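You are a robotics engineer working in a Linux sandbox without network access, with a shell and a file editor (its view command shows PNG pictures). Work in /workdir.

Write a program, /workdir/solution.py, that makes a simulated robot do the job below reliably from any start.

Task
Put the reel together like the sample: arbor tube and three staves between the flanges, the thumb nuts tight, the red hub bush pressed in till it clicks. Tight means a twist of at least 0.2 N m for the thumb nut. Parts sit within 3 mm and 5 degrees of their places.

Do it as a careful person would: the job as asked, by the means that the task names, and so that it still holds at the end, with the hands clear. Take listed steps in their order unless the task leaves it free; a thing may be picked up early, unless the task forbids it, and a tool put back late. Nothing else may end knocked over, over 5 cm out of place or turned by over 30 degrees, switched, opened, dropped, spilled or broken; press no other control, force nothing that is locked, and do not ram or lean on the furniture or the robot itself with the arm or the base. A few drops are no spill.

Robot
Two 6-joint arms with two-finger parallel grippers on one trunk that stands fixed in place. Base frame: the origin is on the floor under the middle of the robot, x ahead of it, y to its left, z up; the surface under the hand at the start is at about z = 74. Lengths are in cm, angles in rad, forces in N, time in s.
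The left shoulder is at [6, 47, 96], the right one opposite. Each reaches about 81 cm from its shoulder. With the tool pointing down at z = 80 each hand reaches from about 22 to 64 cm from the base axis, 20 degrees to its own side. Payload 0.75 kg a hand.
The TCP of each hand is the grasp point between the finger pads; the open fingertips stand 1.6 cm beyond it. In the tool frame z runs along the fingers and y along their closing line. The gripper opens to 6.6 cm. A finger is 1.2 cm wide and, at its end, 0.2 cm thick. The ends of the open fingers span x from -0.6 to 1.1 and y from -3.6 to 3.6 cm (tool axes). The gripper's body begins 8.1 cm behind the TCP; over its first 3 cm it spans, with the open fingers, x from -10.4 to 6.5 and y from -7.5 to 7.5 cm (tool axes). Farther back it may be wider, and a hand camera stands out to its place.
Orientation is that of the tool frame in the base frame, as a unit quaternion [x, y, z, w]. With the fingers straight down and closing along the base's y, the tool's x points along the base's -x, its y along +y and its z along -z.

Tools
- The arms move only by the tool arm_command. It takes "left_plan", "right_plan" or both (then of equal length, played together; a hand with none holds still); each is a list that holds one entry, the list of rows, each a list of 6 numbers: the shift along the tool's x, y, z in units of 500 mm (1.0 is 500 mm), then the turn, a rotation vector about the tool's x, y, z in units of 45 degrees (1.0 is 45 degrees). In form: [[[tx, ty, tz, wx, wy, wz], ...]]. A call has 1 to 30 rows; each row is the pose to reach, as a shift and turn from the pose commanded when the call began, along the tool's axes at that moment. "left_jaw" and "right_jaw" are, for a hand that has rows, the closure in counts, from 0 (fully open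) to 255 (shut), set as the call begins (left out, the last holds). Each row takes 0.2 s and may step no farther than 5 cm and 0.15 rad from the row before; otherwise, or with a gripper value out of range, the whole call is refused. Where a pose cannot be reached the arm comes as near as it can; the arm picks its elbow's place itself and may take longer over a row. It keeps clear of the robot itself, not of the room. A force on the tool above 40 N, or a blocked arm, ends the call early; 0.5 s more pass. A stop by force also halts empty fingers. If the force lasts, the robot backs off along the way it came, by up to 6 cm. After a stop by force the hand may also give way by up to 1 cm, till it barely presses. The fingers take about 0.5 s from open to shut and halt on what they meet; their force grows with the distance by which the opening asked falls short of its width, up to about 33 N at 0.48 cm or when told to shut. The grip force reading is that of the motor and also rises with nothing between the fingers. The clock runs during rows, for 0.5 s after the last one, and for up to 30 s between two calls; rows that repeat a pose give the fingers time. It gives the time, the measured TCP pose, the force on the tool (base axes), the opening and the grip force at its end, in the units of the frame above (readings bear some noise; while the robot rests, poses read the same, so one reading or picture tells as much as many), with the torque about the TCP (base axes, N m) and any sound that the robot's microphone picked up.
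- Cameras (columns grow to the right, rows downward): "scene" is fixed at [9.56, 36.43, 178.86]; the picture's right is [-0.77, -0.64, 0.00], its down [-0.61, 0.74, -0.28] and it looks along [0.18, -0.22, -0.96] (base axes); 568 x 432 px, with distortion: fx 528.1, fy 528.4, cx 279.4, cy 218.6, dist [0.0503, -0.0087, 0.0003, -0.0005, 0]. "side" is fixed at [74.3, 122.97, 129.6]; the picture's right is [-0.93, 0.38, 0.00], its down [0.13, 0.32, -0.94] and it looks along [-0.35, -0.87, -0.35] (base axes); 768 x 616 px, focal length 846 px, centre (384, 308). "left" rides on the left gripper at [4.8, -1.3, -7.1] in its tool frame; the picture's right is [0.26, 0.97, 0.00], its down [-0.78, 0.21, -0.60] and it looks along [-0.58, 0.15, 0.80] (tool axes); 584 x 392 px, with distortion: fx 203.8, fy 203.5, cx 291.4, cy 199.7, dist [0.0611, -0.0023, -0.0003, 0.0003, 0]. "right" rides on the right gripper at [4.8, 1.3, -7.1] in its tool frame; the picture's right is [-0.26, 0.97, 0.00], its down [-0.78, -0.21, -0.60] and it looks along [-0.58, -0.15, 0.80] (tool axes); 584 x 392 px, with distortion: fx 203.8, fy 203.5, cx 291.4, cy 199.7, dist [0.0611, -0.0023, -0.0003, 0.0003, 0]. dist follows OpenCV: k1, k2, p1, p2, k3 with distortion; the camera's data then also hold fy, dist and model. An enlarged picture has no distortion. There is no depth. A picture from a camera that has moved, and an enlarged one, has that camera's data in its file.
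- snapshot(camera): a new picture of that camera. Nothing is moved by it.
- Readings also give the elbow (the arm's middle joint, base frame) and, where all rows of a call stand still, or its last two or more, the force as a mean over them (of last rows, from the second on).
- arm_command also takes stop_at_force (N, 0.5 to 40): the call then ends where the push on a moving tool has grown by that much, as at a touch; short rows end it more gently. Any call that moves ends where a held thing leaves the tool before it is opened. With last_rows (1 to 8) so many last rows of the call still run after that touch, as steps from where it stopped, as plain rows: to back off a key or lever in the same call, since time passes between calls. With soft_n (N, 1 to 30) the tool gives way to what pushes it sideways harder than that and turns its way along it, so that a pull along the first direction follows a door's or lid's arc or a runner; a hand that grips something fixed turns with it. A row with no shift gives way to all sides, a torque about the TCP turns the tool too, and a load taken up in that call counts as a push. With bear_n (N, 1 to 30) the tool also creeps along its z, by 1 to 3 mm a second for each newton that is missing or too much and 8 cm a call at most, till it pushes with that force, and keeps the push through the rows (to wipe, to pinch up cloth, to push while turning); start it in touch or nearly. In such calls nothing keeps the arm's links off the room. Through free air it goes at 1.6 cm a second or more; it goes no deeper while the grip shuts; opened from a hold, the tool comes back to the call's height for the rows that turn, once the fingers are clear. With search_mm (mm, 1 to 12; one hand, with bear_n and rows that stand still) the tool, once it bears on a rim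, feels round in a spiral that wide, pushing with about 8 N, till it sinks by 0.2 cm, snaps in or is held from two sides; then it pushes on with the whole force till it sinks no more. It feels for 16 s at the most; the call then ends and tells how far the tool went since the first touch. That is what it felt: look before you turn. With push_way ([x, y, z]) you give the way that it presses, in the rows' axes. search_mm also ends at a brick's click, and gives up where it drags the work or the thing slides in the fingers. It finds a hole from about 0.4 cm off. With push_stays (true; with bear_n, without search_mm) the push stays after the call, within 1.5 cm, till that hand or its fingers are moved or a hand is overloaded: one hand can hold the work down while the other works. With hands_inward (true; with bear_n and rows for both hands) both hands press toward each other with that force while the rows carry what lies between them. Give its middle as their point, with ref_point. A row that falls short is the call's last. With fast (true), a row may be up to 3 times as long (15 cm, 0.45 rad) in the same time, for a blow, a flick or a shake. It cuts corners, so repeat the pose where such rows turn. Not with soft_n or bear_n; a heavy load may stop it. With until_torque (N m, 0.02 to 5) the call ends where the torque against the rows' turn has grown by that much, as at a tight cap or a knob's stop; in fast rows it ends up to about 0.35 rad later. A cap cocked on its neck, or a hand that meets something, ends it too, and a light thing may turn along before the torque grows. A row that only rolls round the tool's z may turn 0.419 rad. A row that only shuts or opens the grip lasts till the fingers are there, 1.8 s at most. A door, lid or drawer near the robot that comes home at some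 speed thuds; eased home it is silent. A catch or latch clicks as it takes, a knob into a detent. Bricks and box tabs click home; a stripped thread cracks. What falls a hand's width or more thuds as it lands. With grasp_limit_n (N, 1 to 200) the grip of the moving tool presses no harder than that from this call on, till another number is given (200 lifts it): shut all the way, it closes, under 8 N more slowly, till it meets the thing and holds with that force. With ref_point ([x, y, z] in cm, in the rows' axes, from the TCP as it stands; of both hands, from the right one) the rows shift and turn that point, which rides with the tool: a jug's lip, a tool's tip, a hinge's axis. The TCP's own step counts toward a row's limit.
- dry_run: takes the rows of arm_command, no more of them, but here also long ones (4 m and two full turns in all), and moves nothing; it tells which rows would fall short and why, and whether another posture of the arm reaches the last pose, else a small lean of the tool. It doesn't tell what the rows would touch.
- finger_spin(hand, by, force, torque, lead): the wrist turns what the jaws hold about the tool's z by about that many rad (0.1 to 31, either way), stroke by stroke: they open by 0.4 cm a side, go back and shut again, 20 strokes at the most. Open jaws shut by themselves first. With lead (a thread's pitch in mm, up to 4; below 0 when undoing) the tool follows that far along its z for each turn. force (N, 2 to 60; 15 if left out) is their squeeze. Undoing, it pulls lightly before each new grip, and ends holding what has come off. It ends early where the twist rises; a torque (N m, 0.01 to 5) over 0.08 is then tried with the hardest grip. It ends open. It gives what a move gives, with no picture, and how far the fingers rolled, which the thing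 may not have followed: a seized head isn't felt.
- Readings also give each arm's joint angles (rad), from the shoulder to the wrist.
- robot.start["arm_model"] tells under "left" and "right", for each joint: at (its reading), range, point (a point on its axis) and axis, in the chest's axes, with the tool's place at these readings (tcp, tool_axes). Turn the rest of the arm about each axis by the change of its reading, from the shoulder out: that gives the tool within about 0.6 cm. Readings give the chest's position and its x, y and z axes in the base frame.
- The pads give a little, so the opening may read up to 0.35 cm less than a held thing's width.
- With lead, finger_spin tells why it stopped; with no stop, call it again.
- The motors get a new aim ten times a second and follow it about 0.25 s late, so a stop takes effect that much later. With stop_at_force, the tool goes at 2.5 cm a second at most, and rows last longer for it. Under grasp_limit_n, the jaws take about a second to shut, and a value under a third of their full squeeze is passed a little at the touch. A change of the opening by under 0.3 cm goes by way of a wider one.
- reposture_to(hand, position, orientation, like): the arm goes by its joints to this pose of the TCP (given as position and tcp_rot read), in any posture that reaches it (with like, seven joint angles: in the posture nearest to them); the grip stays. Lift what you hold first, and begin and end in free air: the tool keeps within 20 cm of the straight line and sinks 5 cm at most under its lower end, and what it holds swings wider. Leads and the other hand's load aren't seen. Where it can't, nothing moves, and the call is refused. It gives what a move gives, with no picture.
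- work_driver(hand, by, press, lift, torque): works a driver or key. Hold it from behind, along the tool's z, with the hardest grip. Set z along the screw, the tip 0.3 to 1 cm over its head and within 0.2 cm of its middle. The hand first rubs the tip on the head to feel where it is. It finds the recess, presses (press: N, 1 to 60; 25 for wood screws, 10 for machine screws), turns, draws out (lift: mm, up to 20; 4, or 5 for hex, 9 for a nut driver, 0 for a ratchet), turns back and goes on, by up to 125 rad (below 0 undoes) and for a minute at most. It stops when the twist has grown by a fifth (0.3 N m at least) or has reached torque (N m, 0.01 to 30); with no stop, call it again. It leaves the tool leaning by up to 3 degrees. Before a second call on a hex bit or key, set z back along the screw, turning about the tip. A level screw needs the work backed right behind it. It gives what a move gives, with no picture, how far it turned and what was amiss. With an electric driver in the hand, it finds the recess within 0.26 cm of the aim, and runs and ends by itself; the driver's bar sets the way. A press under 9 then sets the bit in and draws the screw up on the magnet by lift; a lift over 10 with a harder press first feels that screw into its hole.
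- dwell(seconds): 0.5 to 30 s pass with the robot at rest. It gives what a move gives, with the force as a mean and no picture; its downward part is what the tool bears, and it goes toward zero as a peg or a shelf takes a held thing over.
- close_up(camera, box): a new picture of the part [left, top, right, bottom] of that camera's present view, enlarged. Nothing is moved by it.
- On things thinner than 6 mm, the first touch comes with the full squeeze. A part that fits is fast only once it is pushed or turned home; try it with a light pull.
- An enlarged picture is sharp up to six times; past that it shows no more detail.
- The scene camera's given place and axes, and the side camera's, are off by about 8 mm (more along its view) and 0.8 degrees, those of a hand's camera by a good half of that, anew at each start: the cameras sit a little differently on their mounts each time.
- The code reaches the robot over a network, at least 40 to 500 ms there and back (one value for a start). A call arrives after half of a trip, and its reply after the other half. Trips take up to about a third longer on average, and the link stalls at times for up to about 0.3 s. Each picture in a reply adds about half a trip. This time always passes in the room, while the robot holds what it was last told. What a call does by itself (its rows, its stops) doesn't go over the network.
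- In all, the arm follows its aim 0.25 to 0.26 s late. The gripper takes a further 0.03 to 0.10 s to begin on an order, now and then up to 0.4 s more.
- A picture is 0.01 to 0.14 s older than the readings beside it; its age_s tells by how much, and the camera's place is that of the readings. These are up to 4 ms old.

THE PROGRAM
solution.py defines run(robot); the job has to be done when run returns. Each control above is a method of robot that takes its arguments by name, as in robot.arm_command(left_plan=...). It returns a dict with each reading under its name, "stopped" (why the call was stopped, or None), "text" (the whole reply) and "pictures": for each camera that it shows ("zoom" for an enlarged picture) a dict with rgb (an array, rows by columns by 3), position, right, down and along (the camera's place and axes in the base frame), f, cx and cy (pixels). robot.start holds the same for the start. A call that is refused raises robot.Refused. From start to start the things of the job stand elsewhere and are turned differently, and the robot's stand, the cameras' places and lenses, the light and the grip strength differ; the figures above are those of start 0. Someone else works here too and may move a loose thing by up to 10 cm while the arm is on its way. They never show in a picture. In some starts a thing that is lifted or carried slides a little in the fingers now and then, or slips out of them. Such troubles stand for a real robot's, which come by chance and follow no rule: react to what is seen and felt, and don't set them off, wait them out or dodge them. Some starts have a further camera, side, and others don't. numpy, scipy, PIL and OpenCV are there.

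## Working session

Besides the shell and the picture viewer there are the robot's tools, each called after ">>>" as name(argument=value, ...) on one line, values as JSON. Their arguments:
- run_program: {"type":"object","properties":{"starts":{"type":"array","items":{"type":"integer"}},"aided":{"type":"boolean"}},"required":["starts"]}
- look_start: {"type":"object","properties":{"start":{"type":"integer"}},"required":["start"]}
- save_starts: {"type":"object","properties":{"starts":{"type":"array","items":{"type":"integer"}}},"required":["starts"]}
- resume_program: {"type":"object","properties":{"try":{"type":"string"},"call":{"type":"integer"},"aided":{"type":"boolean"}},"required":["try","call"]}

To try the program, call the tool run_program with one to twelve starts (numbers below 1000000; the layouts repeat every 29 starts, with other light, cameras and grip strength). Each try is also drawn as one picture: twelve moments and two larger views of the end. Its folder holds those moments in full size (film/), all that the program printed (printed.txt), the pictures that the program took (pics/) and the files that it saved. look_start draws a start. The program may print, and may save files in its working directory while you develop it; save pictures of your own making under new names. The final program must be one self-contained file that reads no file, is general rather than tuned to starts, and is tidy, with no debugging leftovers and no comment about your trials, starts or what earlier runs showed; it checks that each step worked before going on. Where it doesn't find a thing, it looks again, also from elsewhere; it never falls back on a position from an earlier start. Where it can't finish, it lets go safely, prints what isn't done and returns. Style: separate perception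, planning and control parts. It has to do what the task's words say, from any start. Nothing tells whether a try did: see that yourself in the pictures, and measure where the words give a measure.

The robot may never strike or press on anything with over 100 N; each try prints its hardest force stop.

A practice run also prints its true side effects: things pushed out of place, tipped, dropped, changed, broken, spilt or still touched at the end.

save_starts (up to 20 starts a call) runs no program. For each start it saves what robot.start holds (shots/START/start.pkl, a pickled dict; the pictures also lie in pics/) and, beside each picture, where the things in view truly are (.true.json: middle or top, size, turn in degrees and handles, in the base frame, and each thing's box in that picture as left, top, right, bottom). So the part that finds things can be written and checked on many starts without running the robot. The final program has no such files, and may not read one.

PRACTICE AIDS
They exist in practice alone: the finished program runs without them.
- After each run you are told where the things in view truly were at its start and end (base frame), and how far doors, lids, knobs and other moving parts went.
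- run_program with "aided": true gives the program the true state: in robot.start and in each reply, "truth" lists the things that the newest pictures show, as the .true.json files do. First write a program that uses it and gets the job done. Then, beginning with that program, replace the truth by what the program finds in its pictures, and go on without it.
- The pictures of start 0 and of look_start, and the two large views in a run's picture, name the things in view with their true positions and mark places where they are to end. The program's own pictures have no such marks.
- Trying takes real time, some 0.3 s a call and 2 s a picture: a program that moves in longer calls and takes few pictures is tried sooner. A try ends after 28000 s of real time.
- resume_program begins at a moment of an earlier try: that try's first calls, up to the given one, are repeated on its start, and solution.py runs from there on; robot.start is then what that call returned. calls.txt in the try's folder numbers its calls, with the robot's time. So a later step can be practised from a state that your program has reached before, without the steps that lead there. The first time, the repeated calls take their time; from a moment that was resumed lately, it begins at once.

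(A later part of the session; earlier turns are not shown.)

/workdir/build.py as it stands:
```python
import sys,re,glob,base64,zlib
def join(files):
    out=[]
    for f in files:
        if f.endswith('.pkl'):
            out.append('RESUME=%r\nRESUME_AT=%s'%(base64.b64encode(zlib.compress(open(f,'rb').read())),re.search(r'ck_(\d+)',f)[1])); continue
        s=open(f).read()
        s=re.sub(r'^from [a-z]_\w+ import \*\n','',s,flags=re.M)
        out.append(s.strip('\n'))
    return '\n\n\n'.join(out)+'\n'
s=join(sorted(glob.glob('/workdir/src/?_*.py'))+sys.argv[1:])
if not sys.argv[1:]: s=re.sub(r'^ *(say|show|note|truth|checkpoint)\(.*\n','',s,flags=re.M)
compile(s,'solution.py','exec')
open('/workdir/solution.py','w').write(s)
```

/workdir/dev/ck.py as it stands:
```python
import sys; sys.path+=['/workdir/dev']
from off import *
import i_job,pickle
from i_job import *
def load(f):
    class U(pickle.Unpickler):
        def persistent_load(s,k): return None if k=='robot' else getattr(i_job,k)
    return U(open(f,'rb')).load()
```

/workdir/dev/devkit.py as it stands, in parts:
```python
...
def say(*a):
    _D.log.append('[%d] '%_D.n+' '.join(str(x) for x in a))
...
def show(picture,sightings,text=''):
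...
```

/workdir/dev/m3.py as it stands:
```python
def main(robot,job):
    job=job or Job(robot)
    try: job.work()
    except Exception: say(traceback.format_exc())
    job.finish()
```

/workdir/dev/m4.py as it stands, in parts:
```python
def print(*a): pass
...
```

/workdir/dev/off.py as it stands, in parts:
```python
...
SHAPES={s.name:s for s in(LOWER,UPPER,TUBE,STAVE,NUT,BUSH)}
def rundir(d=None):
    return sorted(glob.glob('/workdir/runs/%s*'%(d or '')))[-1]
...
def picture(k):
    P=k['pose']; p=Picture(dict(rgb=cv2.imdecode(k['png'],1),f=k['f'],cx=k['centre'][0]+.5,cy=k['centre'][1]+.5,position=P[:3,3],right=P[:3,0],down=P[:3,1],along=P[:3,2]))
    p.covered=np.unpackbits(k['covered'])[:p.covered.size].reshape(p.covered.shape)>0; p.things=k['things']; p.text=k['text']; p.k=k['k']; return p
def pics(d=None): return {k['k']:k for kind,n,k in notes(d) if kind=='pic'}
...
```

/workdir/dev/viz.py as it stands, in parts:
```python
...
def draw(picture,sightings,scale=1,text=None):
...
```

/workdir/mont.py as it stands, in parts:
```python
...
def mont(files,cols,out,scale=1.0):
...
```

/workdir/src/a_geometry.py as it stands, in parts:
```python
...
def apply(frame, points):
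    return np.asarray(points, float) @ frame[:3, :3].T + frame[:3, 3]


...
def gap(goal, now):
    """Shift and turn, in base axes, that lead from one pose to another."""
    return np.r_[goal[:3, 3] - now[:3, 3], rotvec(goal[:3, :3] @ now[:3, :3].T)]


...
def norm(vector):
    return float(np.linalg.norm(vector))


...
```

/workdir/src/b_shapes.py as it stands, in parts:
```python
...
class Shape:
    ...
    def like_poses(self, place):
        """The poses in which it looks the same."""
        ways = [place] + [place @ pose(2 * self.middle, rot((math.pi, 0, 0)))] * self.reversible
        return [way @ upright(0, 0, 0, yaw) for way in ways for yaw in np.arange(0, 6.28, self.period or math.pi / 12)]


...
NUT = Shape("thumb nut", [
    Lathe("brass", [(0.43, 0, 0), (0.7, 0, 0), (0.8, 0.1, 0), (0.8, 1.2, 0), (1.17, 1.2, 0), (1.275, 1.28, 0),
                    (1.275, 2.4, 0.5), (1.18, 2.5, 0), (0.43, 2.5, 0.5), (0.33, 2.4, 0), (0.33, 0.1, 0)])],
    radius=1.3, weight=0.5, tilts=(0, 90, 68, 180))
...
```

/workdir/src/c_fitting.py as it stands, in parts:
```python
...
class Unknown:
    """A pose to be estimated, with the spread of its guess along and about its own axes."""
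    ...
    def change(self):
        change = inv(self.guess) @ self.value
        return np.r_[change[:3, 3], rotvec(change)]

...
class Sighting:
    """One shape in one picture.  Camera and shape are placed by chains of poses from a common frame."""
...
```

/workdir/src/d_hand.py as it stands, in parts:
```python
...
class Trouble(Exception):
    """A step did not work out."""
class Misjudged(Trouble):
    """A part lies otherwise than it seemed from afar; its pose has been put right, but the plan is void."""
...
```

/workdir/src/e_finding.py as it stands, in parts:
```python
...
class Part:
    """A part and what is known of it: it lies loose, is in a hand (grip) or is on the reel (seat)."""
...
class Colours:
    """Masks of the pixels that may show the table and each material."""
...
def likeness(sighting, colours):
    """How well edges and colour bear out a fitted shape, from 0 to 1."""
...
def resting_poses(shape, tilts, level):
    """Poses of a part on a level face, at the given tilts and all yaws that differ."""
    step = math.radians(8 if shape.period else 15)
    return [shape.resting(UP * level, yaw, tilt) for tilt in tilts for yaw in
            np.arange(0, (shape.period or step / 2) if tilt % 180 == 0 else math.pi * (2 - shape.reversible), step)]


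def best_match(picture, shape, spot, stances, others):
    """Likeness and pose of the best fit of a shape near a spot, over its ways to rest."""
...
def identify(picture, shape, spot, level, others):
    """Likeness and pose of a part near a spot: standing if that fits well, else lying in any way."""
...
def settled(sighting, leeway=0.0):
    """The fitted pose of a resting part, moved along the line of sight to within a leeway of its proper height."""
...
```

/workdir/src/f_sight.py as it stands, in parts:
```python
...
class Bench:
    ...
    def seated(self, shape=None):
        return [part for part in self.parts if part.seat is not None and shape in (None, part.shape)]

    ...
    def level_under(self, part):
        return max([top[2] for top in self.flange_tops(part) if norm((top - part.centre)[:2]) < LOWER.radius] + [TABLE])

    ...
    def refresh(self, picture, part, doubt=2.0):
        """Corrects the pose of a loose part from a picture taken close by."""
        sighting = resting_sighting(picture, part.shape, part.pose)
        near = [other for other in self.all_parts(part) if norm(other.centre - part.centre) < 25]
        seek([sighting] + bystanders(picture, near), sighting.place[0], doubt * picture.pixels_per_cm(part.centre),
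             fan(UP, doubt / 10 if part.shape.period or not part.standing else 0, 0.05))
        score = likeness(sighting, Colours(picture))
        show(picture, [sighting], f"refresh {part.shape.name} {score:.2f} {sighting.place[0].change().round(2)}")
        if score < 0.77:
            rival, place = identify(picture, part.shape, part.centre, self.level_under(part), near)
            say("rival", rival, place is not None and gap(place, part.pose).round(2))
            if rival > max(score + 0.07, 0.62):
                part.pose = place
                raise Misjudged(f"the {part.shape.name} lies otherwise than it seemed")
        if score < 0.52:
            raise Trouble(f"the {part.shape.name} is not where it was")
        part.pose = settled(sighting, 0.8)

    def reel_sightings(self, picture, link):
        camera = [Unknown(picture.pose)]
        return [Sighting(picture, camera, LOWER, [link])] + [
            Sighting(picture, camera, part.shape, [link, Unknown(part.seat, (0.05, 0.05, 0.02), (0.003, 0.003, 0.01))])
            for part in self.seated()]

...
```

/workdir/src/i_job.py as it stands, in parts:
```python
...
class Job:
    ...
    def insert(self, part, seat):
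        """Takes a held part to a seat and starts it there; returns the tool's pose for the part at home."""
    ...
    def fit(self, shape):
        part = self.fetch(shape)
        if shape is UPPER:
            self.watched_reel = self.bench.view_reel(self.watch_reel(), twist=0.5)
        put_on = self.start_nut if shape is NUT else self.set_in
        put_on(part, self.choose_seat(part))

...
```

```bash
cd /workdir && cat > /tmp/t.py <<'E'
import sys; sys.path+=['/workdir/dev','/workdir/src','/workdir']
from ck import *
import time
ims=[]
for run,k,ck in (('031_start21',63,194),('031_start21',66,194),('031_start24',60,217),('031_start24',67,217),('031_start27',162,614),('031_start25',76,240),('031_start21',32,194),('031_start28',163,639)):
    p=picture(pics(run)[k]); n,T,G,u=p.things[0]
    job=load(sorted(glob.glob(rundir(run)+'/ck_*.pkl'),key=lambda f:abs(int(f.split('_')[-1][:-4])-ck))[0]); b=job.bench; b.parts=b.seated()
    part=Part(SHAPES[n],G); t=time.time()
    try: b.refresh(p,part); r='ok'
    except Trouble as e: r=str(e)
    print(run,k,r,round(time.time()-t,1))
    S=[Sighting(p,[Unknown(p.pose)],part.shape,[Unknown(part.pose)])]; fit(S,(3,)); ims.append(draw(p,S,1,r))
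mont(ims,3,'/workdir/view/a.png',.8)
E
python /tmp/t.py
```

```text
rival 0.885148401826484 [-0.5  -6.35 -0.61 -3.01  0.62  0.33]
031_start21 63 the stave lies otherwise than it seemed 0.9
rival 0.8962548428755919 [-0.65 -6.15 -0.62 -3.01  0.62  0.35]
031_start21 66 the stave lies otherwise than it seemed 0.9
rival 0.9156417446347762 [ 3.   -5.15 -0.82  2.81  1.36  0.11]
031_start24 60 the stave lies otherwise than it seemed 0.8
rival 0.5993589743589743 [ 3.03 -5.   -0.71  2.8   1.29  0.01]
031_start24 67 the stave is not where it was 0.8
rival 0.7636363636363637 [ 0.21  0.15  2.5   0.    3.14 -0.  ]
031_start27 162 ok 0.8
rival 0.4152364607170099 [-0.17  1.98 -0.32  0.02  0.11  0.02]
031_start25 76 the stave is not where it was 0.7
rival 0.29549441037904645 [3.14 1.46 0.   0.   0.   0.94]
031_start21 32 the stave is not where it was 0.7
rival 0.5371702637889688 [-2.71  2.34  0.65 -0.35  0.35 -1.55]
031_start28 163 the thumb nut is not where it was 0.4
```

View /workdir/view/a.png

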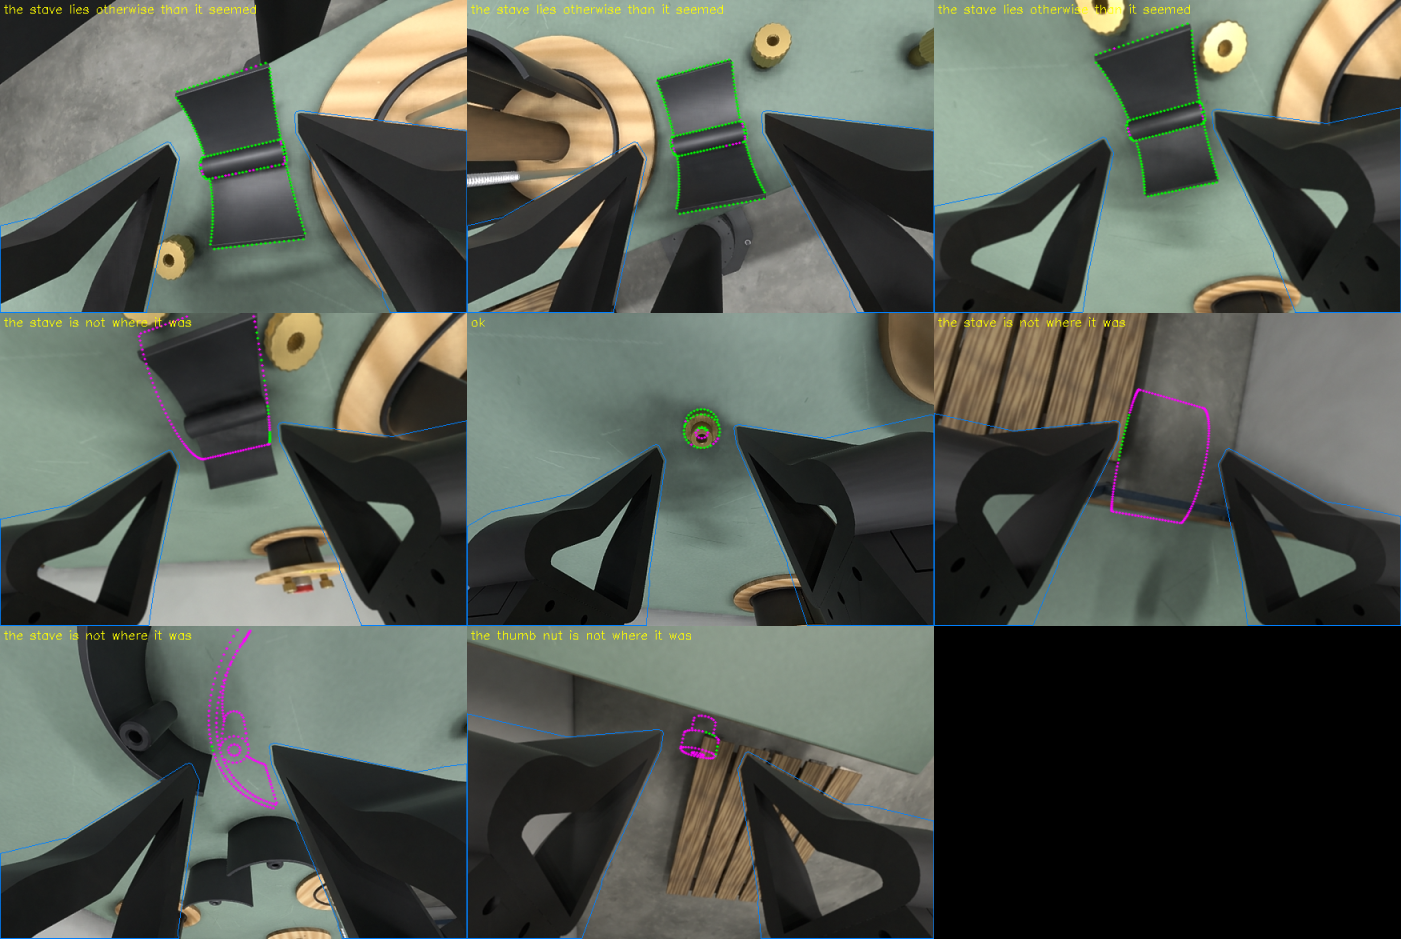

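```bash
cd /workdir && cat > /tmp/t.py <<'E'
import sys; sys.path+=['/workdir/dev','/workdir/src','/workdir']
from ck import *
out=[]
for run in sorted(glob.glob('/workdir/runs/031*'))+sorted(glob.glob('/workdir/runs/030*'))[:6]:
    run=run.split('/')[-1]
    for k,v in pics(run).items():
        if not v['text'].startswith('refresh thumb nut') or float(v['text'].split()[3])<.5: continue
        p=picture(v); n,T,G,u=p.things[0]
        if abs(T[2,2])<.95: continue
        c=apply(T,NUT.middle); lv=apply(G,NUT.hull)[:,2].min()
        s=[best_match(p,NUT,c,resting_poses(NUT,[t],lv),[])[0] for t in (0,180)]
        out.append((round(s[0]-s[1],2),run[-10:],k,round(T[2,2]),v['text'].split()[3],np.round(s,2).tolist()))
out.sort(); print(len(out)); print(*out[:16],sep='\n')
E
python /tmp/t.py
```

```text
114
(np.float64(-0.44), '31_start21', 149, -1, '0.85', [0.44, 0.88])
(-0.32, '31_start19', 192, -1, '0.82', [0.52, 0.85])
(-0.3, '31_start21', 148, -1, '0.85', [0.48, 0.78])
(-0.26, '31_start19', 191, -1, '0.82', [0.56, 0.82])
(-0.19, '31_start27', 162, 1, '0.70', [0.59, 0.78])
(-0.14, '31_start27', 163, 1, '0.68', [0.45, 0.58])
(0.22, '31_start19', 26, 1, '0.79', [0.78, 0.56])
(0.23, '31_start26', 184, 1, '0.84', [0.76, 0.52])
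(0.24, '31_start26', 170, 1, '0.79', [0.79, 0.55])
(0.25, '31_start21', 155, 1, '0.86', [0.77, 0.51])
(0.27, '30_start19', 26, 1, '0.80', [0.77, 0.5])
(0.29, '31_start25', 22, 1, '0.85', [0.82, 0.54])
(0.31, '30_start14', 25, 1, '0.85', [0.85, 0.54])
(0.32, '31_start26', 167, 1, '0.81', [0.82, 0.5])
(0.33, '30_start11', 93, 1, '0.79', [0.8, 0.46])
(0.33, '30_start14', 22, 1, '0.79', [0.8, 0.47])
```

```bash
cd /workdir && cat > /tmp/e.py <<'E'
import sys; sys.path.insert(0,'/workdir'); from sub import *
cut('src/f_sight.py','        score = likeness(sighting, Colours(picture))\n        show(picture, [sighting], f"refresh','    def reel_sightings','''        score, place = likeness(sighting, Colours(picture)), settled(sighting, 0.8)
        show(picture, [sighting], f"refresh {part.shape.name} {score:.2f} {sighting.place[0].change().round(2)}")
        if score < 0.77:
            rival = identify(picture, part.shape, part.centre, self.level_under(part), near)
            say("rival", rival[0])
            if rival[0] > max(score + 0.03, 0.58):
                score, place = rival
        if score < 0.52:
            raise Trouble(f"the {part.shape.name} is not where it was")
        turns = [(norm(gap(like, part.pose)[3:]), like) for like in part.shape.like_poses(place)]
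        turn, part.pose = min(turns, key=lambda option: option[0])
        if turn > 0.35:
            raise Misjudged(f"the {part.shape.name} lies otherwise than it seemed")

''')
E
python /tmp/e.py; sed -n '/def refresh/,/def reel_sightings/p' src/f_sight.py | tail -8; python build.py dev/devkit.py dev/m3.py
```

```text
        if score < 0.52:
            raise Trouble(f"the {part.shape.name} is not where it was")
        turns = [(norm(gap(like, part.pose)[3:]), like) for like in part.shape.like_poses(place)]
        turn, part.pose = min(turns, key=lambda option: option[0])
        if turn > 0.35:
            raise Misjudged(f"the {part.shape.name} lies otherwise than it seemed")

    def reel_sightings(self, picture, link):
```

>>> run_program(starts=[116,117,118,119,120,121,122,124,125,128,129,132])

```text
start 116: the program ran to its end; ended at 1708 s after 894 calls; force stops 0; side effects: none; picture: runs/032_start116/film.png
truly, at the start (base frame, cm): lower reel flange middle [41.3, 9.5, 78.6], turned -82.0 degrees; arbor tube middle [23.6, -10.0, 77.6], turned -43.0 degrees; upper reel flange middle [36.0, 42.6, 75.3], turned -92.0 degrees; barrel stave middle [54.3, -7.7, 77.0], turned -85.0 degrees; barrel stave middle [40.8, -16.0, 77.0], turned -103.0 degrees; barrel stave middle [40.9, -27.2, 77.0], turned -45.0 degrees; hub bush middle [25.5, 25.8, 75.2], turned -106.0 degrees; thumb nut middle [31.5, -6.7, 75.2], turned -93.0 degrees; thumb nut middle [30.6, -13.1, 75.2], turned 64.0 degrees; thumb nut middle [30.6, -21.9, 75.2], turned -120.0 degrees
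truly, at the end (base frame, cm): lower reel flange middle [27.2, -3.1, 78.6], turned -111.0 degrees; arbor tube middle [27.3, -3.1, 78.0], turned -34.0 degrees; upper reel flange middle [27.4, -3.1, 82.1], turned -111.0 degrees; barrel stave middle [26.5, 1.5, 77.9], turned 99.0 degrees; barrel stave middle [23.7, -6.0, 77.9], turned -141.0 degrees; barrel stave middle [31.5, -4.8, 77.9], turned -22.0 degrees; hub bush middle [27.4, -3.1, 83.3], turned -141.0 degrees; thumb nut middle [31.9, -4.9, 83.0], turned -100.0 degrees; thumb nut middle [26.5, 1.8, 83.0], turned -11.0 degrees; thumb nut middle [23.4, -6.3, 83.0], turned -158.0 degrees

start 117: the program ran to its end; ended at 630 s after 324 calls; force stops 0; side effects: none; picture: runs/032_start117/film.png
truly, at the start (base frame, cm): lower reel flange middle [51.9, 11.0, 78.6], turned -96.0 degrees; arbor tube middle [32.7, -6.4, 77.6], turned -22.0 degrees; upper reel flange middle [48.6, 36.2, 75.3], turned -99.0 degrees; barrel stave middle [52.5, -9.6, 77.0], turned -160.0 degrees; barrel stave middle [58.4, -21.1, 77.0], turned -74.0 degrees; barrel stave middle [63.1, -31.0, 77.0], turned -84.0 degrees; hub bush middle [35.2, 14.9, 75.2], turned -124.0 degrees; thumb nut middle [43.8, -15.4, 75.2], turned -96.0 degrees; thumb nut middle [40.5, -20.4, 75.2], turned -96.0 degrees; thumb nut middle [34.8, -25.9, 75.2], turned -84.0 degrees
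truly, at the end (base frame, cm): lower reel flange middle [34.4, -2.4, 78.6], turned -84.0 degrees; arbor tube middle [34.4, -2.3, 78.1], turned -29.0 degrees; upper reel flange middle [48.6, 36.2, 75.3], turned -99.0 degrees; barrel stave middle [31.7, 1.4, 77.9], turned 126.0 degrees; barrel stave middle [38.9, -2.0, 77.9], turned 6.0 degrees; barrel stave middle [32.6, -6.6, 77.9], turned -114.0 degrees; hub bush middle [35.2, 14.9, 75.2], turned -124.0 degrees; thumb nut middle [43.8, -15.4, 75.2], turned -96.0 degrees; thumb nut middle [40.5, -20.4, 75.2], turned -96.0 degrees; thumb nut middle [34.8, -25.9, 75.2], turned -84.0 degrees

start 118: the program ran to its end; ended at 1404 s after 691 calls; force stops 0; side effects: none; picture: runs/032_start118/film.png
truly, at the start (base frame, cm): lower reel flange middle [48.3, 4.8, 78.6], turned -88.0 degrees; arbor tube middle [33.5, -12.7, 77.6], turned -127.0 degrees; upper reel flange middle [46.5, 32.6, 75.3], turned -79.0 degrees; barrel stave middle [53.3, -12.5, 77.0], turned -106.0 degrees; barrel stave middle [59.2, -21.4, 77.0], turned -86.0 degrees; barrel stave middle [47.3, -32.2, 77.0], turned -70.0 degrees; hub bush middle [28.7, 17.3, 75.2], turned -70.0 degrees; thumb nut middle [38.4, -24.0, 75.2], turned -80.0 degrees; thumb nut middle [39.4, -16.9, 75.2], turned -21.0 degrees; thumb nut middle [28.5, -30.9, 75.2], turned -69.0 degrees
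truly, at the end (base frame, cm): lower reel flange middle [31.3, -5.1, 78.6], turned -96.0 degrees; arbor tube middle [31.4, -5.0, 78.0], turned -119.0 degrees; upper reel flange middle [31.4, -5.1, 82.1], turned -96.0 degrees; barrel stave middle [28.6, -8.8, 77.9], turned -125.0 degrees; barrel stave middle [29.4, -0.9, 77.9], turned 114.0 degrees; barrel stave middle [35.9, -5.5, 77.9], turned -6.0 degrees; hub bush middle [31.4, -5.1, 83.3], turned -91.0 degrees; thumb nut middle [36.3, -5.6, 83.0], turned -85.0 degrees; thumb nut middle [29.2, -0.5, 83.0], turned 78.0 degrees; thumb nut middle [28.4, -9.1, 83.0], turned -95.0 degrees

start 119: the program ran to its end; ended at 1441 s after 715 calls; force stops 0; side effects: none; picture: runs/032_start119/film.png
truly, at the start (base frame, cm): lower reel flange middle [53.5, 1.4, 78.6], turned -104.0 degrees; arbor tube middle [45.8, -16.2, 77.6], turned -71.0 degrees; upper reel flange middle [49.5, 32.7, 75.3], turned -83.0 degrees; barrel stave middle [66.8, -18.3, 77.0], turned -92.0 degrees; barrel stave middle [50.9, -24.5, 77.0], turned -116.0 degrees; barrel stave middle [46.4, -32.2, 77.0], turned -95.0 degrees; hub bush middle [37.0, 8.9, 75.2], turned -90.0 degrees; thumb nut middle [36.2, -9.9, 75.2], turned 173.0 degrees; thumb nut middle [39.2, -26.9, 75.2], turned -32.0 degrees; thumb nut middle [38.6, -37.7, 75.2], turned -139.0 degrees
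truly, at the end (base frame, cm): lower reel flange middle [41.6, -10.0, 78.6], turned -104.0 degrees; arbor tube middle [41.6, -10.0, 78.0], turned -85.0 degrees; upper reel flange middle [41.6, -10.1, 82.1], turned -104.0 degrees; barrel stave middle [40.3, -5.5, 77.9], turned 106.0 degrees; barrel stave middle [38.3, -13.3, 77.9], turned -134.0 degrees; barrel stave middle [46.0, -11.1, 77.9], turned -15.0 degrees; hub bush middle [41.6, -10.1, 83.3], turned -74.0 degrees; thumb nut middle [46.4, -11.2, 83.0], turned 159.0 degrees; thumb nut middle [40.2, -5.2, 83.0], turned -63.0 degrees; thumb nut middle [38.1, -13.6, 83.0], turned -140.0 degrees

start 120: the program ran to its end; ended at 692 s after 361 calls; force stops 0; side effects: none; picture: runs/032_start120/film.png
truly, at the start (base frame, cm): lower reel flange middle [51.6, 13.4, 78.6], turned -90.0 degrees; arbor tube middle [34.4, -4.0, 77.6], turned -120.0 degrees; upper reel flange middle [55.7, 36.9, 75.3], turned -78.0 degrees; barrel stave middle [58.8, -4.6, 77.0], turned 24.0 degrees; barrel stave middle [47.6, -4.1, 77.0], turned -91.0 degrees; barrel stave middle [52.1, -13.8, 77.0], turned -97.0 degrees; hub bush middle [36.8, 19.7, 75.2], turned -85.0 degrees; thumb nut middle [34.7, -14.0, 75.2], turned 80.0 degrees; thumb nut middle [40.7, -10.9, 75.2], turned -78.0 degrees; thumb nut middle [48.3, -31.5, 75.2], turned -59.0 degrees
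truly, at the end (base frame, cm): lower reel flange middle [35.8, -7.3, 78.6], turned -81.0 degrees; arbor tube middle [35.9, -7.2, 78.1], turned -126.0 degrees; upper reel flange middle [55.7, 36.9, 75.3], turned -78.0 degrees; barrel stave middle [33.0, -3.6, 77.9], turned 129.0 degrees; barrel stave middle [40.4, -6.5, 77.9], turned 9.0 degrees; barrel stave middle [34.2, -11.5, 77.9], turned -111.0 degrees; hub bush middle [36.8, 19.7, 75.2], turned -85.0 degrees; thumb nut middle [42.0, -35.9, 75.2], turned 51.0 degrees; thumb nut middle [56.3, -34.2, 75.2], turned -93.0 degrees; thumb nut middle [48.3, -31.5, 75.2], turned -59.0 degrees

start 121: the program ran to its end; ended at 1275 s after 657 calls; force stops 0; side effects: none; picture: runs/032_start121/film.png
truly, at the start (base frame, cm): lower reel flange middle [53.8, 2.6, 78.6], turned -92.0 degrees; arbor tube middle [53.8, -19.6, 77.6], turned 179.0 degrees; upper reel flange middle [60.2, 26.7, 75.3], turned -78.0 degrees; barrel stave middle [65.4, -16.5, 77.0], turned 35.0 degrees; barrel stave middle [53.7, -27.0, 77.0], turned -82.0 degrees; barrel stave middle [67.0, -31.9, 77.0], turned -114.0 degrees; hub bush middle [42.8, 18.3, 75.2], turned -91.0 degrees; thumb nut middle [42.1, -23.1, 75.2], turned -94.0 degrees; thumb nut middle [35.9, -23.4, 75.2], turned 68.0 degrees; thumb nut middle [55.1, -40.1, 75.2], turned 1.0 degrees
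truly, at the end (base frame, cm): lower reel flange middle [40.7, -8.4, 78.6], turned -94.0 degrees; arbor tube middle [40.8, -8.5, 78.1], turned -154.0 degrees; upper reel flange middle [40.8, -8.5, 82.1], turned -93.0 degrees; barrel stave middle [38.7, -4.3, 77.9], turned 117.0 degrees; barrel stave middle [45.3, -8.7, 77.9], turned -3.0 degrees; barrel stave middle [38.2, -12.3, 77.9], turned -125.0 degrees; hub bush middle [40.8, -8.5, 83.3], turned -140.0 degrees; thumb nut middle [45.7, -8.7, 83.0], turned -171.0 degrees; thumb nut middle [38.5, -4.0, 83.0], turned 34.0 degrees; thumb nut middle [38.0, -12.6, 83.0], turned 15.0 degrees

start 122: the program ran to its end; ended at 822 s after 400 calls; force stops 0; side effects: none; picture: runs/032_start122/film.png
truly, at the start (base frame, cm): lower reel flange middle [51.2, -1.5, 78.6], turned -77.0 degrees; arbor tube middle [40.1, -22.9, 77.6], turned -80.0 degrees; upper reel flange middle [48.1, 28.0, 75.3], turned -42.0 degrees; barrel stave middle [62.9, -19.5, 77.0], turned -100.0 degrees; barrel stave middle [54.8, -25.6, 77.0], turned -86.0 degrees; barrel stave middle [57.9, -33.2, 77.0], turned -105.0 degrees; hub bush middle [31.2, 12.2, 75.2], turned -104.0 degrees; thumb nut middle [33.1, -30.5, 75.2], turned -75.0 degrees; thumb nut middle [42.0, -33.0, 75.2], turned -93.0 degrees; thumb nut middle [31.9, -35.7, 75.2], turned -124.0 degrees
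truly, at the end (base frame, cm): lower reel flange middle [40.4, -10.1, 78.6], turned -100.0 degrees; arbor tube middle [40.4, -10.1, 78.1], turned -59.0 degrees; upper reel flange middle [48.1, 28.0, 75.3], turned -42.0 degrees; barrel stave middle [62.9, -19.5, 77.0], turned -100.0 degrees; barrel stave middle [45.0, -10.8, 77.9], turned -10.0 degrees; barrel stave middle [37.4, -13.7, 78.0], turned -126.0 degrees; hub bush middle [31.2, 12.2, 75.2], turned -104.0 degrees; thumb nut middle [33.1, -30.5, 75.2], turned -75.0 degrees; thumb nut middle [42.0, -33.0, 75.2], turned -93.0 degrees; thumb nut middle [31.9, -35.7, 75.2], turned -124.0 degrees

start 124: the program ran to its end; ended at 1331 s after 707 calls; force stops 0; side effects: none; picture: runs/032_start124/film.png
truly, at the start (base frame, cm): lower reel flange middle [49.4, -2.5, 78.6], turned -90.0 degrees; arbor tube middle [31.4, -16.5, 77.6], turned 106.0 degrees; upper reel flange middle [46.4, 28.6, 75.3], turned -48.0 degrees; barrel stave middle [44.8, -21.3, 77.0], turned -108.0 degrees; barrel stave middle [60.1, -18.5, 77.0], turned -86.0 degrees; barrel stave middle [57.9, -37.8, 77.0], turned 123.0 degrees; hub bush middle [32.0, 1.1, 75.2], turned -102.0 degrees; thumb nut middle [44.3, -30.7, 75.2], turned -4.0 degrees; thumb nut middle [36.6, -31.3, 75.2], turned -70.0 degrees; thumb nut middle [38.3, -37.0, 75.2], turned 19.0 degrees
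truly, at the end (base frame, cm): lower reel flange middle [38.8, -9.0, 78.6], turned -118.0 degrees; arbor tube middle [38.8, -9.0, 78.0], turned 109.0 degrees; upper reel flange middle [38.9, -9.0, 82.1], turned -118.0 degrees; barrel stave middle [42.8, -11.2, 77.9], turned -28.0 degrees; barrel stave middle [34.9, -11.4, 77.9], turned -148.0 degrees; barrel stave middle [38.6, -4.5, 77.9], turned 91.0 degrees; hub bush middle [38.9, -9.0, 83.3], turned -72.0 degrees; thumb nut middle [38.7, -4.0, 83.0], turned -8.0 degrees; thumb nut middle [43.2, -11.4, 83.0], turned -89.0 degrees; thumb nut middle [34.6, -11.7, 83.0], turned -25.0 degrees

start 125: the program ran to its end; ended at 549 s after 287 calls; force stops 0; side effects: none; picture: runs/032_start125/film.png
truly, at the start (base frame, cm): lower reel flange middle [52.1, -6.6, 78.6], turned -108.0 degrees; arbor tube middle [34.1, -15.2, 77.6], turned -112.0 degrees; upper reel flange middle [49.8, 22.1, 75.3], turned -107.0 degrees; barrel stave middle [59.7, -27.5, 77.0], turned -88.0 degrees; barrel stave middle [59.5, -35.1, 77.0], turned -84.0 degrees; barrel stave middle [51.7, -50.3, 77.0], turned -12.0 degrees; hub bush middle [34.3, 3.1, 75.2], turned -117.0 degrees; thumb nut middle [37.3, -29.0, 75.2], turned -85.0 degrees; thumb nut middle [44.0, -30.2, 75.2], turned -73.0 degrees; thumb nut middle [39.6, -46.4, 75.2], turned -103.0 degrees
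truly, at the end (base frame, cm): lower reel flange middle [39.7, -11.5, 78.6], turned -124.0 degrees; arbor tube middle [39.8, -11.5, 78.1], turned -118.0 degrees; upper reel flange middle [49.8, 22.1, 75.3], turned -107.0 degrees; barrel stave middle [40.1, -6.9, 77.9], turned 86.0 degrees; barrel stave middle [35.6, -13.5, 77.9], turned -154.0 degrees; barrel stave middle [43.5, -14.0, 77.9], turned -34.0 degrees; hub bush middle [34.3, 3.1, 75.2], turned -117.0 degrees; thumb nut middle [37.3, -29.0, 75.2], turned -85.0 degrees; thumb nut middle [44.0, -30.2, 75.2], turned -73.0 degrees; thumb nut middle [39.6, -46.4, 75.2], turned -103.0 degrees

start 128: the program ran to its end; ended at 1249 s after 644 calls; force stops 0; side effects: none; picture: runs/032_start128/film.png
truly, at the start (base frame, cm): lower reel flange middle [52.0, -0.6, 78.6], turned -94.0 degrees; arbor tube middle [37.0, -18.7, 77.6], turned -57.0 degrees; upper reel flange middle [50.8, 28.8, 75.3], turned -54.0 degrees; barrel stave middle [48.0, -16.7, 77.0], turned 97.0 degrees; barrel stave middle [62.6, -15.4, 77.0], turned -82.0 degrees; barrel stave middle [57.9, -33.5, 77.0], turned 112.0 degrees; hub bush middle [33.8, 21.4, 75.2], turned -75.0 degrees; thumb nut middle [44.3, -26.8, 75.2], turned -91.0 degrees; thumb nut middle [33.7, -27.6, 75.2], turned -97.0 degrees; thumb nut middle [41.2, -32.4, 75.2], turned -105.0 degrees
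truly, at the end (base frame, cm): lower reel flange middle [36.1, -4.9, 78.6], turned -106.0 degrees; arbor tube middle [36.1, -5.0, 78.0], turned -43.0 degrees; upper reel flange middle [36.1, -5.0, 82.1], turned -106.0 degrees; barrel stave middle [34.9, -0.4, 77.9], turned 104.0 degrees; barrel stave middle [40.6, -6.1, 77.9], turned -15.0 degrees; barrel stave middle [32.8, -8.1, 77.9], turned -136.0 degrees; hub bush middle [36.1, -5.0, 83.3], turned -92.0 degrees; thumb nut middle [34.9, -0.1, 83.0], turned -94.0 degrees; thumb nut middle [32.5, -8.4, 83.0], turned -101.0 degrees; thumb nut middle [40.9, -6.3, 83.0], turned -119.0 degrees

start 129: the program ran to its end; ended at 1297 s after 654 calls; force stops 0; side effects: none; picture: runs/032_start129/film.png
truly, at the start (base frame, cm): lower reel flange middle [54.7, -8.0, 78.6], turned -72.0 degrees; arbor tube middle [33.7, -23.2, 77.6], turned -123.0 degrees; upper reel flange middle [53.3, 18.8, 75.3], turned -80.0 degrees; barrel stave middle [48.3, -25.7, 77.0], turned 69.0 degrees; barrel stave middle [55.5, -33.9, 77.0], turned -93.0 degrees; barrel stave middle [42.1, -50.1, 77.0], turned -33.0 degrees; hub bush middle [33.5, -2.3, 75.2], turned -73.0 degrees; thumb nut middle [37.9, -29.8, 75.2], turned -97.0 degrees; thumb nut middle [40.8, -38.9, 75.2], turned -97.0 degrees; thumb nut middle [31.1, -44.0, 75.2], turned -112.0 degrees
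truly, at the end (base frame, cm): lower reel flange middle [36.7, -12.5, 78.6], turned -61.0 degrees; arbor tube middle [36.7, -12.6, 78.0], turned -123.0 degrees; upper reel flange middle [36.7, -12.5, 82.1], turned -60.0 degrees; barrel stave middle [32.7, -10.2, 77.9], turned 150.0 degrees; barrel stave middle [40.7, -10.3, 77.9], turned 29.0 degrees; barrel stave middle [36.6, -17.1, 77.9], turned -91.0 degrees; hub bush middle [36.7, -12.5, 83.3], turned -105.0 degrees; thumb nut middle [32.4, -10.0, 83.0], turned -114.0 degrees; thumb nut middle [36.6, -17.5, 83.0], turned -108.0 degrees; thumb nut middle [41.0, -10.1, 83.0], turned -96.0 degrees

start 132: the program ran to its end; ended at 1565 s after 787 calls; force stops 0; side effects: none; picture: runs/032_start132/film.png
truly, at the start (base frame, cm): lower reel flange middle [52.2, 0.3, 78.6], turned -104.0 degrees; arbor tube middle [34.6, -10.9, 77.6], turned 108.0 degrees; upper reel flange middle [56.5, 29.4, 75.3], turned -62.0 degrees; barrel stave middle [62.4, -17.9, 77.0], turned -74.0 degrees; barrel stave middle [54.1, -25.6, 77.0], turned -99.0 degrees; barrel stave middle [49.1, -38.3, 77.0], turned -71.0 degrees; hub bush middle [32.6, 17.8, 75.2], turned -103.0 degrees; thumb nut middle [42.9, -19.4, 75.2], turned -93.0 degrees; thumb nut middle [38.2, -25.4, 75.2], turned -59.0 degrees; thumb nut middle [31.0, -35.9, 75.2], turned -36.0 degrees
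truly, at the end (base frame, cm): lower reel flange middle [37.9, -6.4, 78.6], turned -105.0 degrees; arbor tube middle [37.8, -6.4, 78.0], turned 123.0 degrees; upper reel flange middle [37.9, -6.4, 82.1], turned -105.0 degrees; barrel stave middle [36.6, -2.0, 77.9], turned 105.0 degrees; barrel stave middle [34.6, -9.6, 77.9], turned -135.0 degrees; barrel stave middle [42.3, -7.6, 77.9], turned -15.0 degrees; hub bush middle [37.9, -6.4, 83.3], turned -88.0 degrees; thumb nut middle [36.6, -1.6, 83.0], turned -90.0 degrees; thumb nut middle [34.3, -9.9, 83.0], turned -68.0 degrees; thumb nut middle [42.7, -7.7, 83.0], turned -54.0 degrees
```

```bash
cd /workdir; ./S 032 | cut -c1-120 | grep -v snap | sed 's/TROUBLE//' | awk '{k=$0; sub(/^\[[0-9]+\]/,"",k); if(k==p){printf "%s",$1} else {printf "\n%s ",$0}; p=k}'
```

```text
/workdir/runs/032_start116 
[100]  the thumb nut is not where it was 
[156]  the stave is not where it was [196]
[364]  {'heard': 'thud'} 
[364]  the right arm stopped in row 10 (right hand): the held thing left the tool 
[877]  {'heard': 'pop'} 
[894] RESULT [] 
/workdir/runs/032_start117 
[164]  the stave is not where it was 
[242]  the upper flange cannot be reached [252][261][270][279][288][297][306][315][324]
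[324] RESULT ['fit the upper flange', 'fit the thumb nut', 'fit the thumb nut', 'fit the thumb nut', 'fit the hub bush'] 
/workdir/runs/032_start118 
[218]  the left arm stopped in row 6 (left hand): the held thing left the tool 
[691] RESULT [] 
/workdir/runs/032_start119 
[245]  the upper flange is not where it was 
[715] RESULT [] 
/workdir/runs/032_start120 
[279]  the upper flange cannot be reached [289][298][307][316][325][334][343][352][361]
[361] RESULT ['fit the upper flange', 'fit the thumb nut', 'fit the thumb nut', 'fit the thumb nut', 'fit the hub bush'] 
/workdir/runs/032_start121 
[97]  the stave is not where it was 
[657] RESULT [] 
/workdir/runs/032_start122 
[241]  the stave does not sit in its place 
[255]  the stave is not where it was [272][289][306][324][341][358][376][393]
[400] RESULT ['fit the stave', 'fit the stave', 'fit the upper flange', 'fit the thumb nut', 'fit the thumb nut', 'fit t 
/workdir/runs/032_start124 
[194]  the stave is not where it was 
[707] RESULT [] 
/workdir/runs/032_start125 
[205]  the upper flange cannot be reached [215][224][233][242][251][260][269][278][287]
[287] RESULT ['fit the upper flange', 'fit the thumb nut', 'fit the thumb nut', 'fit the thumb nut', 'fit the hub bush'] 
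/workdir/runs/032_start128 
[644] RESULT [] 
/workdir/runs/032_start129 
[182]  the stave is not where it was 
[654] RESULT [] 
/workdir/runs/032_start132 
[470]  the thumb nut is not where it was 
[514]  the fingers missed the thumb nut [558]
[787] RESULT [] 
```

```bash
cd /workdir && for s in 117 120 125; do ./L runs/032_start$s | grep -E "find upper|STOCK" | tail -2 | cut -c1-140; done; ./L runs/032_start122 | sed -n '/^\[22[0-9]\]/,/^\[272\]/p' | grep -v "find \(hub\|thumb\|upper\)" | cut -c1-170;  ./L runs/032_start132 | sed -n '/^\[49[0-9]\]/,/^\[560\]/p' | grep -v "find \(hub\|thumb\|upper\)" | cut -c1-150
```

```text
[320] find upper flange [79. 6. 75.] 0.8 0.11
[324] STOCK [('ange', 34.1, -2.3, 74.0, 0.0), ('ange', 81.0, 5.7, 76.5, 0.11), ('bush', 34.9, 14.7, 75.2, 0.0), (' nut', 34.8, -25.4, 75.2, 
[357] find upper flange [80. 10. 75.] 0.72 0.0
[361] STOCK [('ange', 36.0, -7.1, 74.1, 0.0), ('ange', 82.2, 10.3, 74.4, 0.0), ('bush', 37.4, 19.9, 75.2, 0.0), (' nut', 42.1, -35.6, 75.2, 
[283] find upper flange [79. -9. 75.] 0.74 0.0
[287] STOCK [('ange', 40.1, -11.1, 75.0, 0.0), ('ange', 82.4, -9.6, 74.4, 0.0), ('bush', 34.8, 3.8, 75.2, 0.0), (' nut', 39.5, -46.1, 75.2, 
[224] over [ 0.03 -0.01 -0.37]
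[225] down [-0.3 -0.14 -0.19] [-1.4, -1.6, 7.9]
[226] v94 grip 0.63 [-0.212 -0.041 0.206 -0.009 0.012 -0.039]
[226] v95 reel 0.83 [ 0.007 0.024 0.004 -0.001 0.004 0.004] [0.9, 0.88, 0.79]
[226] seen stave [ 0.3 0.17 -0.01] [ 0.023 -0.009 0.037]
[228] v96 grip 0.62 [-0.057 -0.018 0.053 0.001 -0.006 -0.007]
[228] v97 reel 0.83 [-0.027 -0.007 0.006 -0.001 0.004 -0.001] [0.88, 0.87, 0.8]
[230] over [ 0.01 0.04 -0.33]
[231] down [ 0.02 -0.16 0.78] [-0.2, -0.2, -1.2]
[232] v98 grip 0.68 [-0.014 -0.009 0.011 -0.003 0.006 -0.003]
[232] v99 reel 0.86 [ 0.03 -0.034 -0.019 -0.001 0.005 0.006] [0.89, 0.89, 0.88]
[232] seen stave [-0.22 0.12 -0.79] [ 0.007 0.001 -0.003]
[234] v100 grip 0.65 [ 0.006 0.016 -0.009 -0.004 -0.004 -0.002]
[234] v101 reel 0.91 [ 0.087 -0.106 0.017 -0.001 0.006 0.02 ] [0.97, 0.96, 0.82]
[236] home [ 0.16 -0.21 -0.11] [-3.3, -1.9, 5.4]
[241] v102 reel 0.85 [ 0.256 0.128 -0.001 -0.001 0. 0. ] [0.91, 0.89, 0.7]
[241] v103 seat stave 0.87 [0.046 0.013 0.175 0.027 0.006 0.076]
[241] TROUBLE the stave does not sit in its place
[242] CHECKPOINT 7 True
[245] v104 reel 0.89 [ 0.207 0.276 -1.713 0.002 0.004 -0.004] [0.94, 0.77, 0.86]
[246] v105 reel 0.95 [ 0.056 0.07 -1.376 0.003 0.005 0.004] [0.99, 0.87, 0.94]
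[249] find stave [ 63. -20. 77.] 0.93 0.0
[253] v106 reel 0.95 [ 0.049 0.066 -1.367 0.003 0.005 -0.001] [0.99, 0.86, 0.94]
[253] v107 seat stave 0.66 [-0.049 0.123 0.282 -0.011 0.012 -0.097]
[253] STOCK [('ange', 40.4, -10.2, 74.0, 0.0), ('ange', 48.0, 27.4, 74.4, 0.0), ('bush', 31.4, 11.8, 75.2, 0.0), ('tave', 62.4, -19.8, 77.0, 0.0), (' nut', 32.0, -35.3, 7
[253] move stave 0.02 0.0 [ 56. -32. 74.] 0.4
[255] v108 refresh stave 0.24 [-0.96 -1.76 -0.19 -0. -0. -0.15]
[255] rival 0.1181204569055036
[255] TROUBLE the stave is not where it was
[256] CHECKPOINT 7 True
[262] v109 reel 0.90 [ 0.071 0.054 -1.268 0.002 0.004 0.001] [0.95, 0.78, 0.87]
[263] v110 reel 0.95 [ 0.053 0.07 -1.38 0.003 0.005 0.001] [0.98, 0.88, 0.92]
[266] find stave [ 63. -20. 77.] 0.93 0.0
[270] v111 reel 0.95 [ 0.048 0.066 -1.366 0.003 0.005 -0.001] [0.99, 0.86, 0.93]
[270] v112 seat stave 0.66 [-0.078 0.119 0.269 -0.01 0.014 -0.087]
[270] STOCK [('ange', 40.4, -10.2, 74.0, 0.0), ('ange', 48.0, 27.4, 74.4, 0.0), ('bush', 31.4, 11.8, 75.2, 0.0), ('tave', 62.4, -19.8, 77.0, 0.0), (' nut', 32.0, -35.3, 7
[270] move stave 0.02 0.0 [ 56. -32. 74.] 0.4
[272] v113 refresh stave 0.13 [-0.84 -1.37 -0.14 -0. -0. -0.3 ]
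[490] EXTRA arm_command {'right hand out of reach, approached as far as the arm can': "row 1 (row 1: the arm would meet the robot's body; short by 1.0
[491] sync right False [0. 0. 0. 0. 0. 0.]
[492] EXTRA arm_command {'right hand out of reach, approached as far as the arm can': "row 4 (row 4: the arm would meet the robot's body; short by 0.3
[493] sync right True [ 0.01 0.01 -0. 0. 0. -0. ]
[494] EXTRA arm_command {'right hand out of reach, approached as far as the arm can': "row 1 (row 1: the arm would meet the robot's body; short by 1.3
[495] sync right True [ 0.09 0.04 0.04 0. -0. 0. ]
[496] EXTRA arm_command {'right hand out of reach, approached as far as the arm can': "row 1 (row 1: the arm would meet the robot's body; short by 1.4
[497] sync right True [ 0.05 0.02 0.04 0. -0. 0. ]
[498] EXTRA arm_command {'right hand out of reach, approached as far as the arm can': "row 1 (row 1: the arm would meet the robot's body; short by 1.3
[499] sync right True [ 0.05 0.01 0.02 0. -0. -0. ]
[500] EXTRA arm_command {'right hand out of reach, approached as far as the arm can': "row 1 (row 1: the arm would meet the robot's body; short by 0.9
[501] v148 refresh thumb nut 0.76 [ 0. 0.02 -0.01 0. -0.01 -0. ]
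[501] rival 0.7647058823529412
[502] sync right True [-0.12 -0.01 -0.01 -0. -0. 0.01]
[503] EXTRA arm_command {'right hand out of reach, approached as far as the arm can': "row 1 (row 1: the arm would meet the robot's body; short by 0.5
[504] sync right True [ 0.04 0.04 0.03 -0. -0. 0.01]
[505] EXTRA arm_command {'right hand out of reach, approached as far as the arm can': "row 1 (row 1: the arm would meet the robot's body; short by 1.5
[506] sync right True [ 0.01 -0.02 -0.03 -0. 0. -0. ]
[507] EXTRA arm_command {'right hand out of reach, approached as far as the arm can': "row 1 (row 1: the arm would meet the robot's body; short by 1.4
[508] sync right True [ 0.04 -0.03 0.02 0. -0. -0. ]
[509] EXTRA arm_command {'right hand out of reach, approached as far as the arm can': "row 1 (row 1: the arm would meet the robot's body; short by 1.3
[510] sync right True [-0.01 0.02 -0.01 -0. 0. -0. ]
[511] EXTRA arm_command {'right hand out of reach, approached as far as the arm can': "row 1 (row 1: the arm would meet the robot's body; short by 1.4
[512] sync right True [-0.02 0.01 0. -0. -0. -0. ]
[513] EXTRA arm_command {'right hand out of reach, approached as far as the arm can': "row 1 (row 1: the arm would meet the robot's body; short by 1.4
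[513] grasp miss [-0.3 -0.52 -6.13]
[514] width 0.0 2.6 25.5
[514] TROUBLE the fingers missed the thumb nut
[515] CHECKPOINT 4 True
[516] sync right True [-0.01 -0.03 -0.01 0. 0. -0.01]
[522] v149 reel 0.90 [-0.005 0.008 -0.002 0.005 0.001 -0. ] [0.88, 0.96, 0.85, 0.0, 0.0, 0.0, 0.81, 0.88]
[523] v150 reel 0.87 [ 0.01 -0.002 -0.005 0.004 0.001 -0.004] [0.95, 0.84, 0.84, 0.0, 0.0, 0.0, 0.87, 0.91]
[524] v151 reel 0.88 [-0.005 -0.007 0.02 0.004 0.002 0. ] [0.95, 0.86, 0.78, 0.0, 0.0, 0.0, 0.92]
[524] v152 seat thumb nut 0.91 [-0.015 -0.005 -0.028 0.002 -0.001 0. ]
[525] v153 reel 0.87 [-0.001 0.001 0.015 0.004 0.002 0.004] [0.94, 0.86, 0.78, 0.0, 0.0, 0.0, 0.89]
[525] v154 seat thumb nut 0.91 [-0.011 0.006 -0.041 0.001 -0.003 -0. ]
[527] STOCK [('ange', 38.2, -6.0, 75.0, 0.0), (' nut', 43.0, -7.4, 83.6, 0.0), (' nut', 34.6, -9.4, 83.5, 0.01), ('bush', 32.4, 18.0, 75.2, 0.0), (' n
[527] move thumb nut 1.19 0.0 [ 39. -29. 74.] 2.6
[528] EXTRA arm_command {'right hand out of reach, approached as far as the arm can': "row 28 (row 28: the arm would meet the robot's body; short by 2
[530] v155 refresh thumb nut 0.74 [ 0.24 0.13 -0.06 0. -0. -0.01]
[530] rival 0.7573529411764707
[531] sync right True [-0.1 -0.02 0.03 0. -0. -0. ]
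[532] EXTRA arm_command {'right hand out of reach, approached as far as the arm can': "row 1 (row 1: the arm would meet the robot's body; short by 0.6
[533] sync right False [0. 0. 0. 0. 0. 0.]
[535] sync right True [ 0.01 0.08 0.05 0. -0. 0. ]
[536] EXTRA arm_command {'right hand out of reach, approached as far as the arm can': "row 1 (row 1: the arm would meet the robot's body; short by 1.4
[537] sync right True [-0. 0.09 0.03 0. -0. 0.01]
[538] EXTRA arm_command {'right hand out of reach, approached as far as the arm can': "row 1 (row 1: the arm would meet the robot's body; short by 1.4
[539] sync right True [-0.02 0.1 0.03 0. -0. 0.01]
[540] EXTRA arm_command {'right hand out of reach, approached as far as the arm can': "row 1 (row 1: the arm would meet the robot's body; short by 1.4
[541] sync right True [ 0.01 0.03 0.01 0. -0. 0. ]
[542] EXTRA arm_command {'right hand out of reach, approached as far as the arm can': "row 1 (row 1: the arm would meet the robot's body; short by 1.6
[543] sync right True [ 0. 0.01 -0. 0. -0. 0. ]
[544] EXTRA arm_command {'right hand out of reach, approached as far as the arm can': "row 1 (row 1: the arm would meet the robot's body; short by 1.5
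[545] v156 refresh thumb nut 0.76 [-0. -0.02 0.01 0. -0. 0.01]
[545] rival 0.7583333333333334
[546] sync right True [-0.14 -0.04 -0.03 -0. -0. -0. ]
[547] EXTRA arm_command {'right hand out of reach, approached as far as the arm can': "row 1 (row 1: the arm would meet the robot's body; short by 0.5
[548] sync right False [0. 0. 0. 0. 0. 0.]
[550] sync right False [0. 0. 0. 0. 0. 0.]
[551] EXTRA arm_command {'right hand out of reach, approached as far as the arm can': "row 5 (row 5: the arm would meet the robot's body; short by 0.4
[552] sync right True [-0.02 0.13 0.02 0. -0.01 0. ]
[553] EXTRA arm_command {'right hand out of reach, approached as far as the arm can': "row 1 (row 1: the arm would meet the robot's body; short by 1.6
[554] sync right True [-0.03 0.05 -0. 0. 0. 0. ]
[555] EXTRA arm_command {'right hand out of reach, approached as far as the arm can': "row 1 (row 1: the arm would meet the robot's body; short by 1.6
[556] sync right True [-0.01 -0. -0. 0. 0. 0. ]
[557] EXTRA arm_command {'right hand out of reach, approached as far as the arm can': "row 1 (row 1: the arm would meet the robot's body; short by 1.5
[557] grasp miss [-0.15 -0.78 -6.09]
[558] width 0.0 2.6 25.3
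[558] TROUBLE the fingers missed the thumb nut
[559] CHECKPOINT 4 True
[560] sync right True [-0.01 0. -0. -0. -0. -0. ]
```

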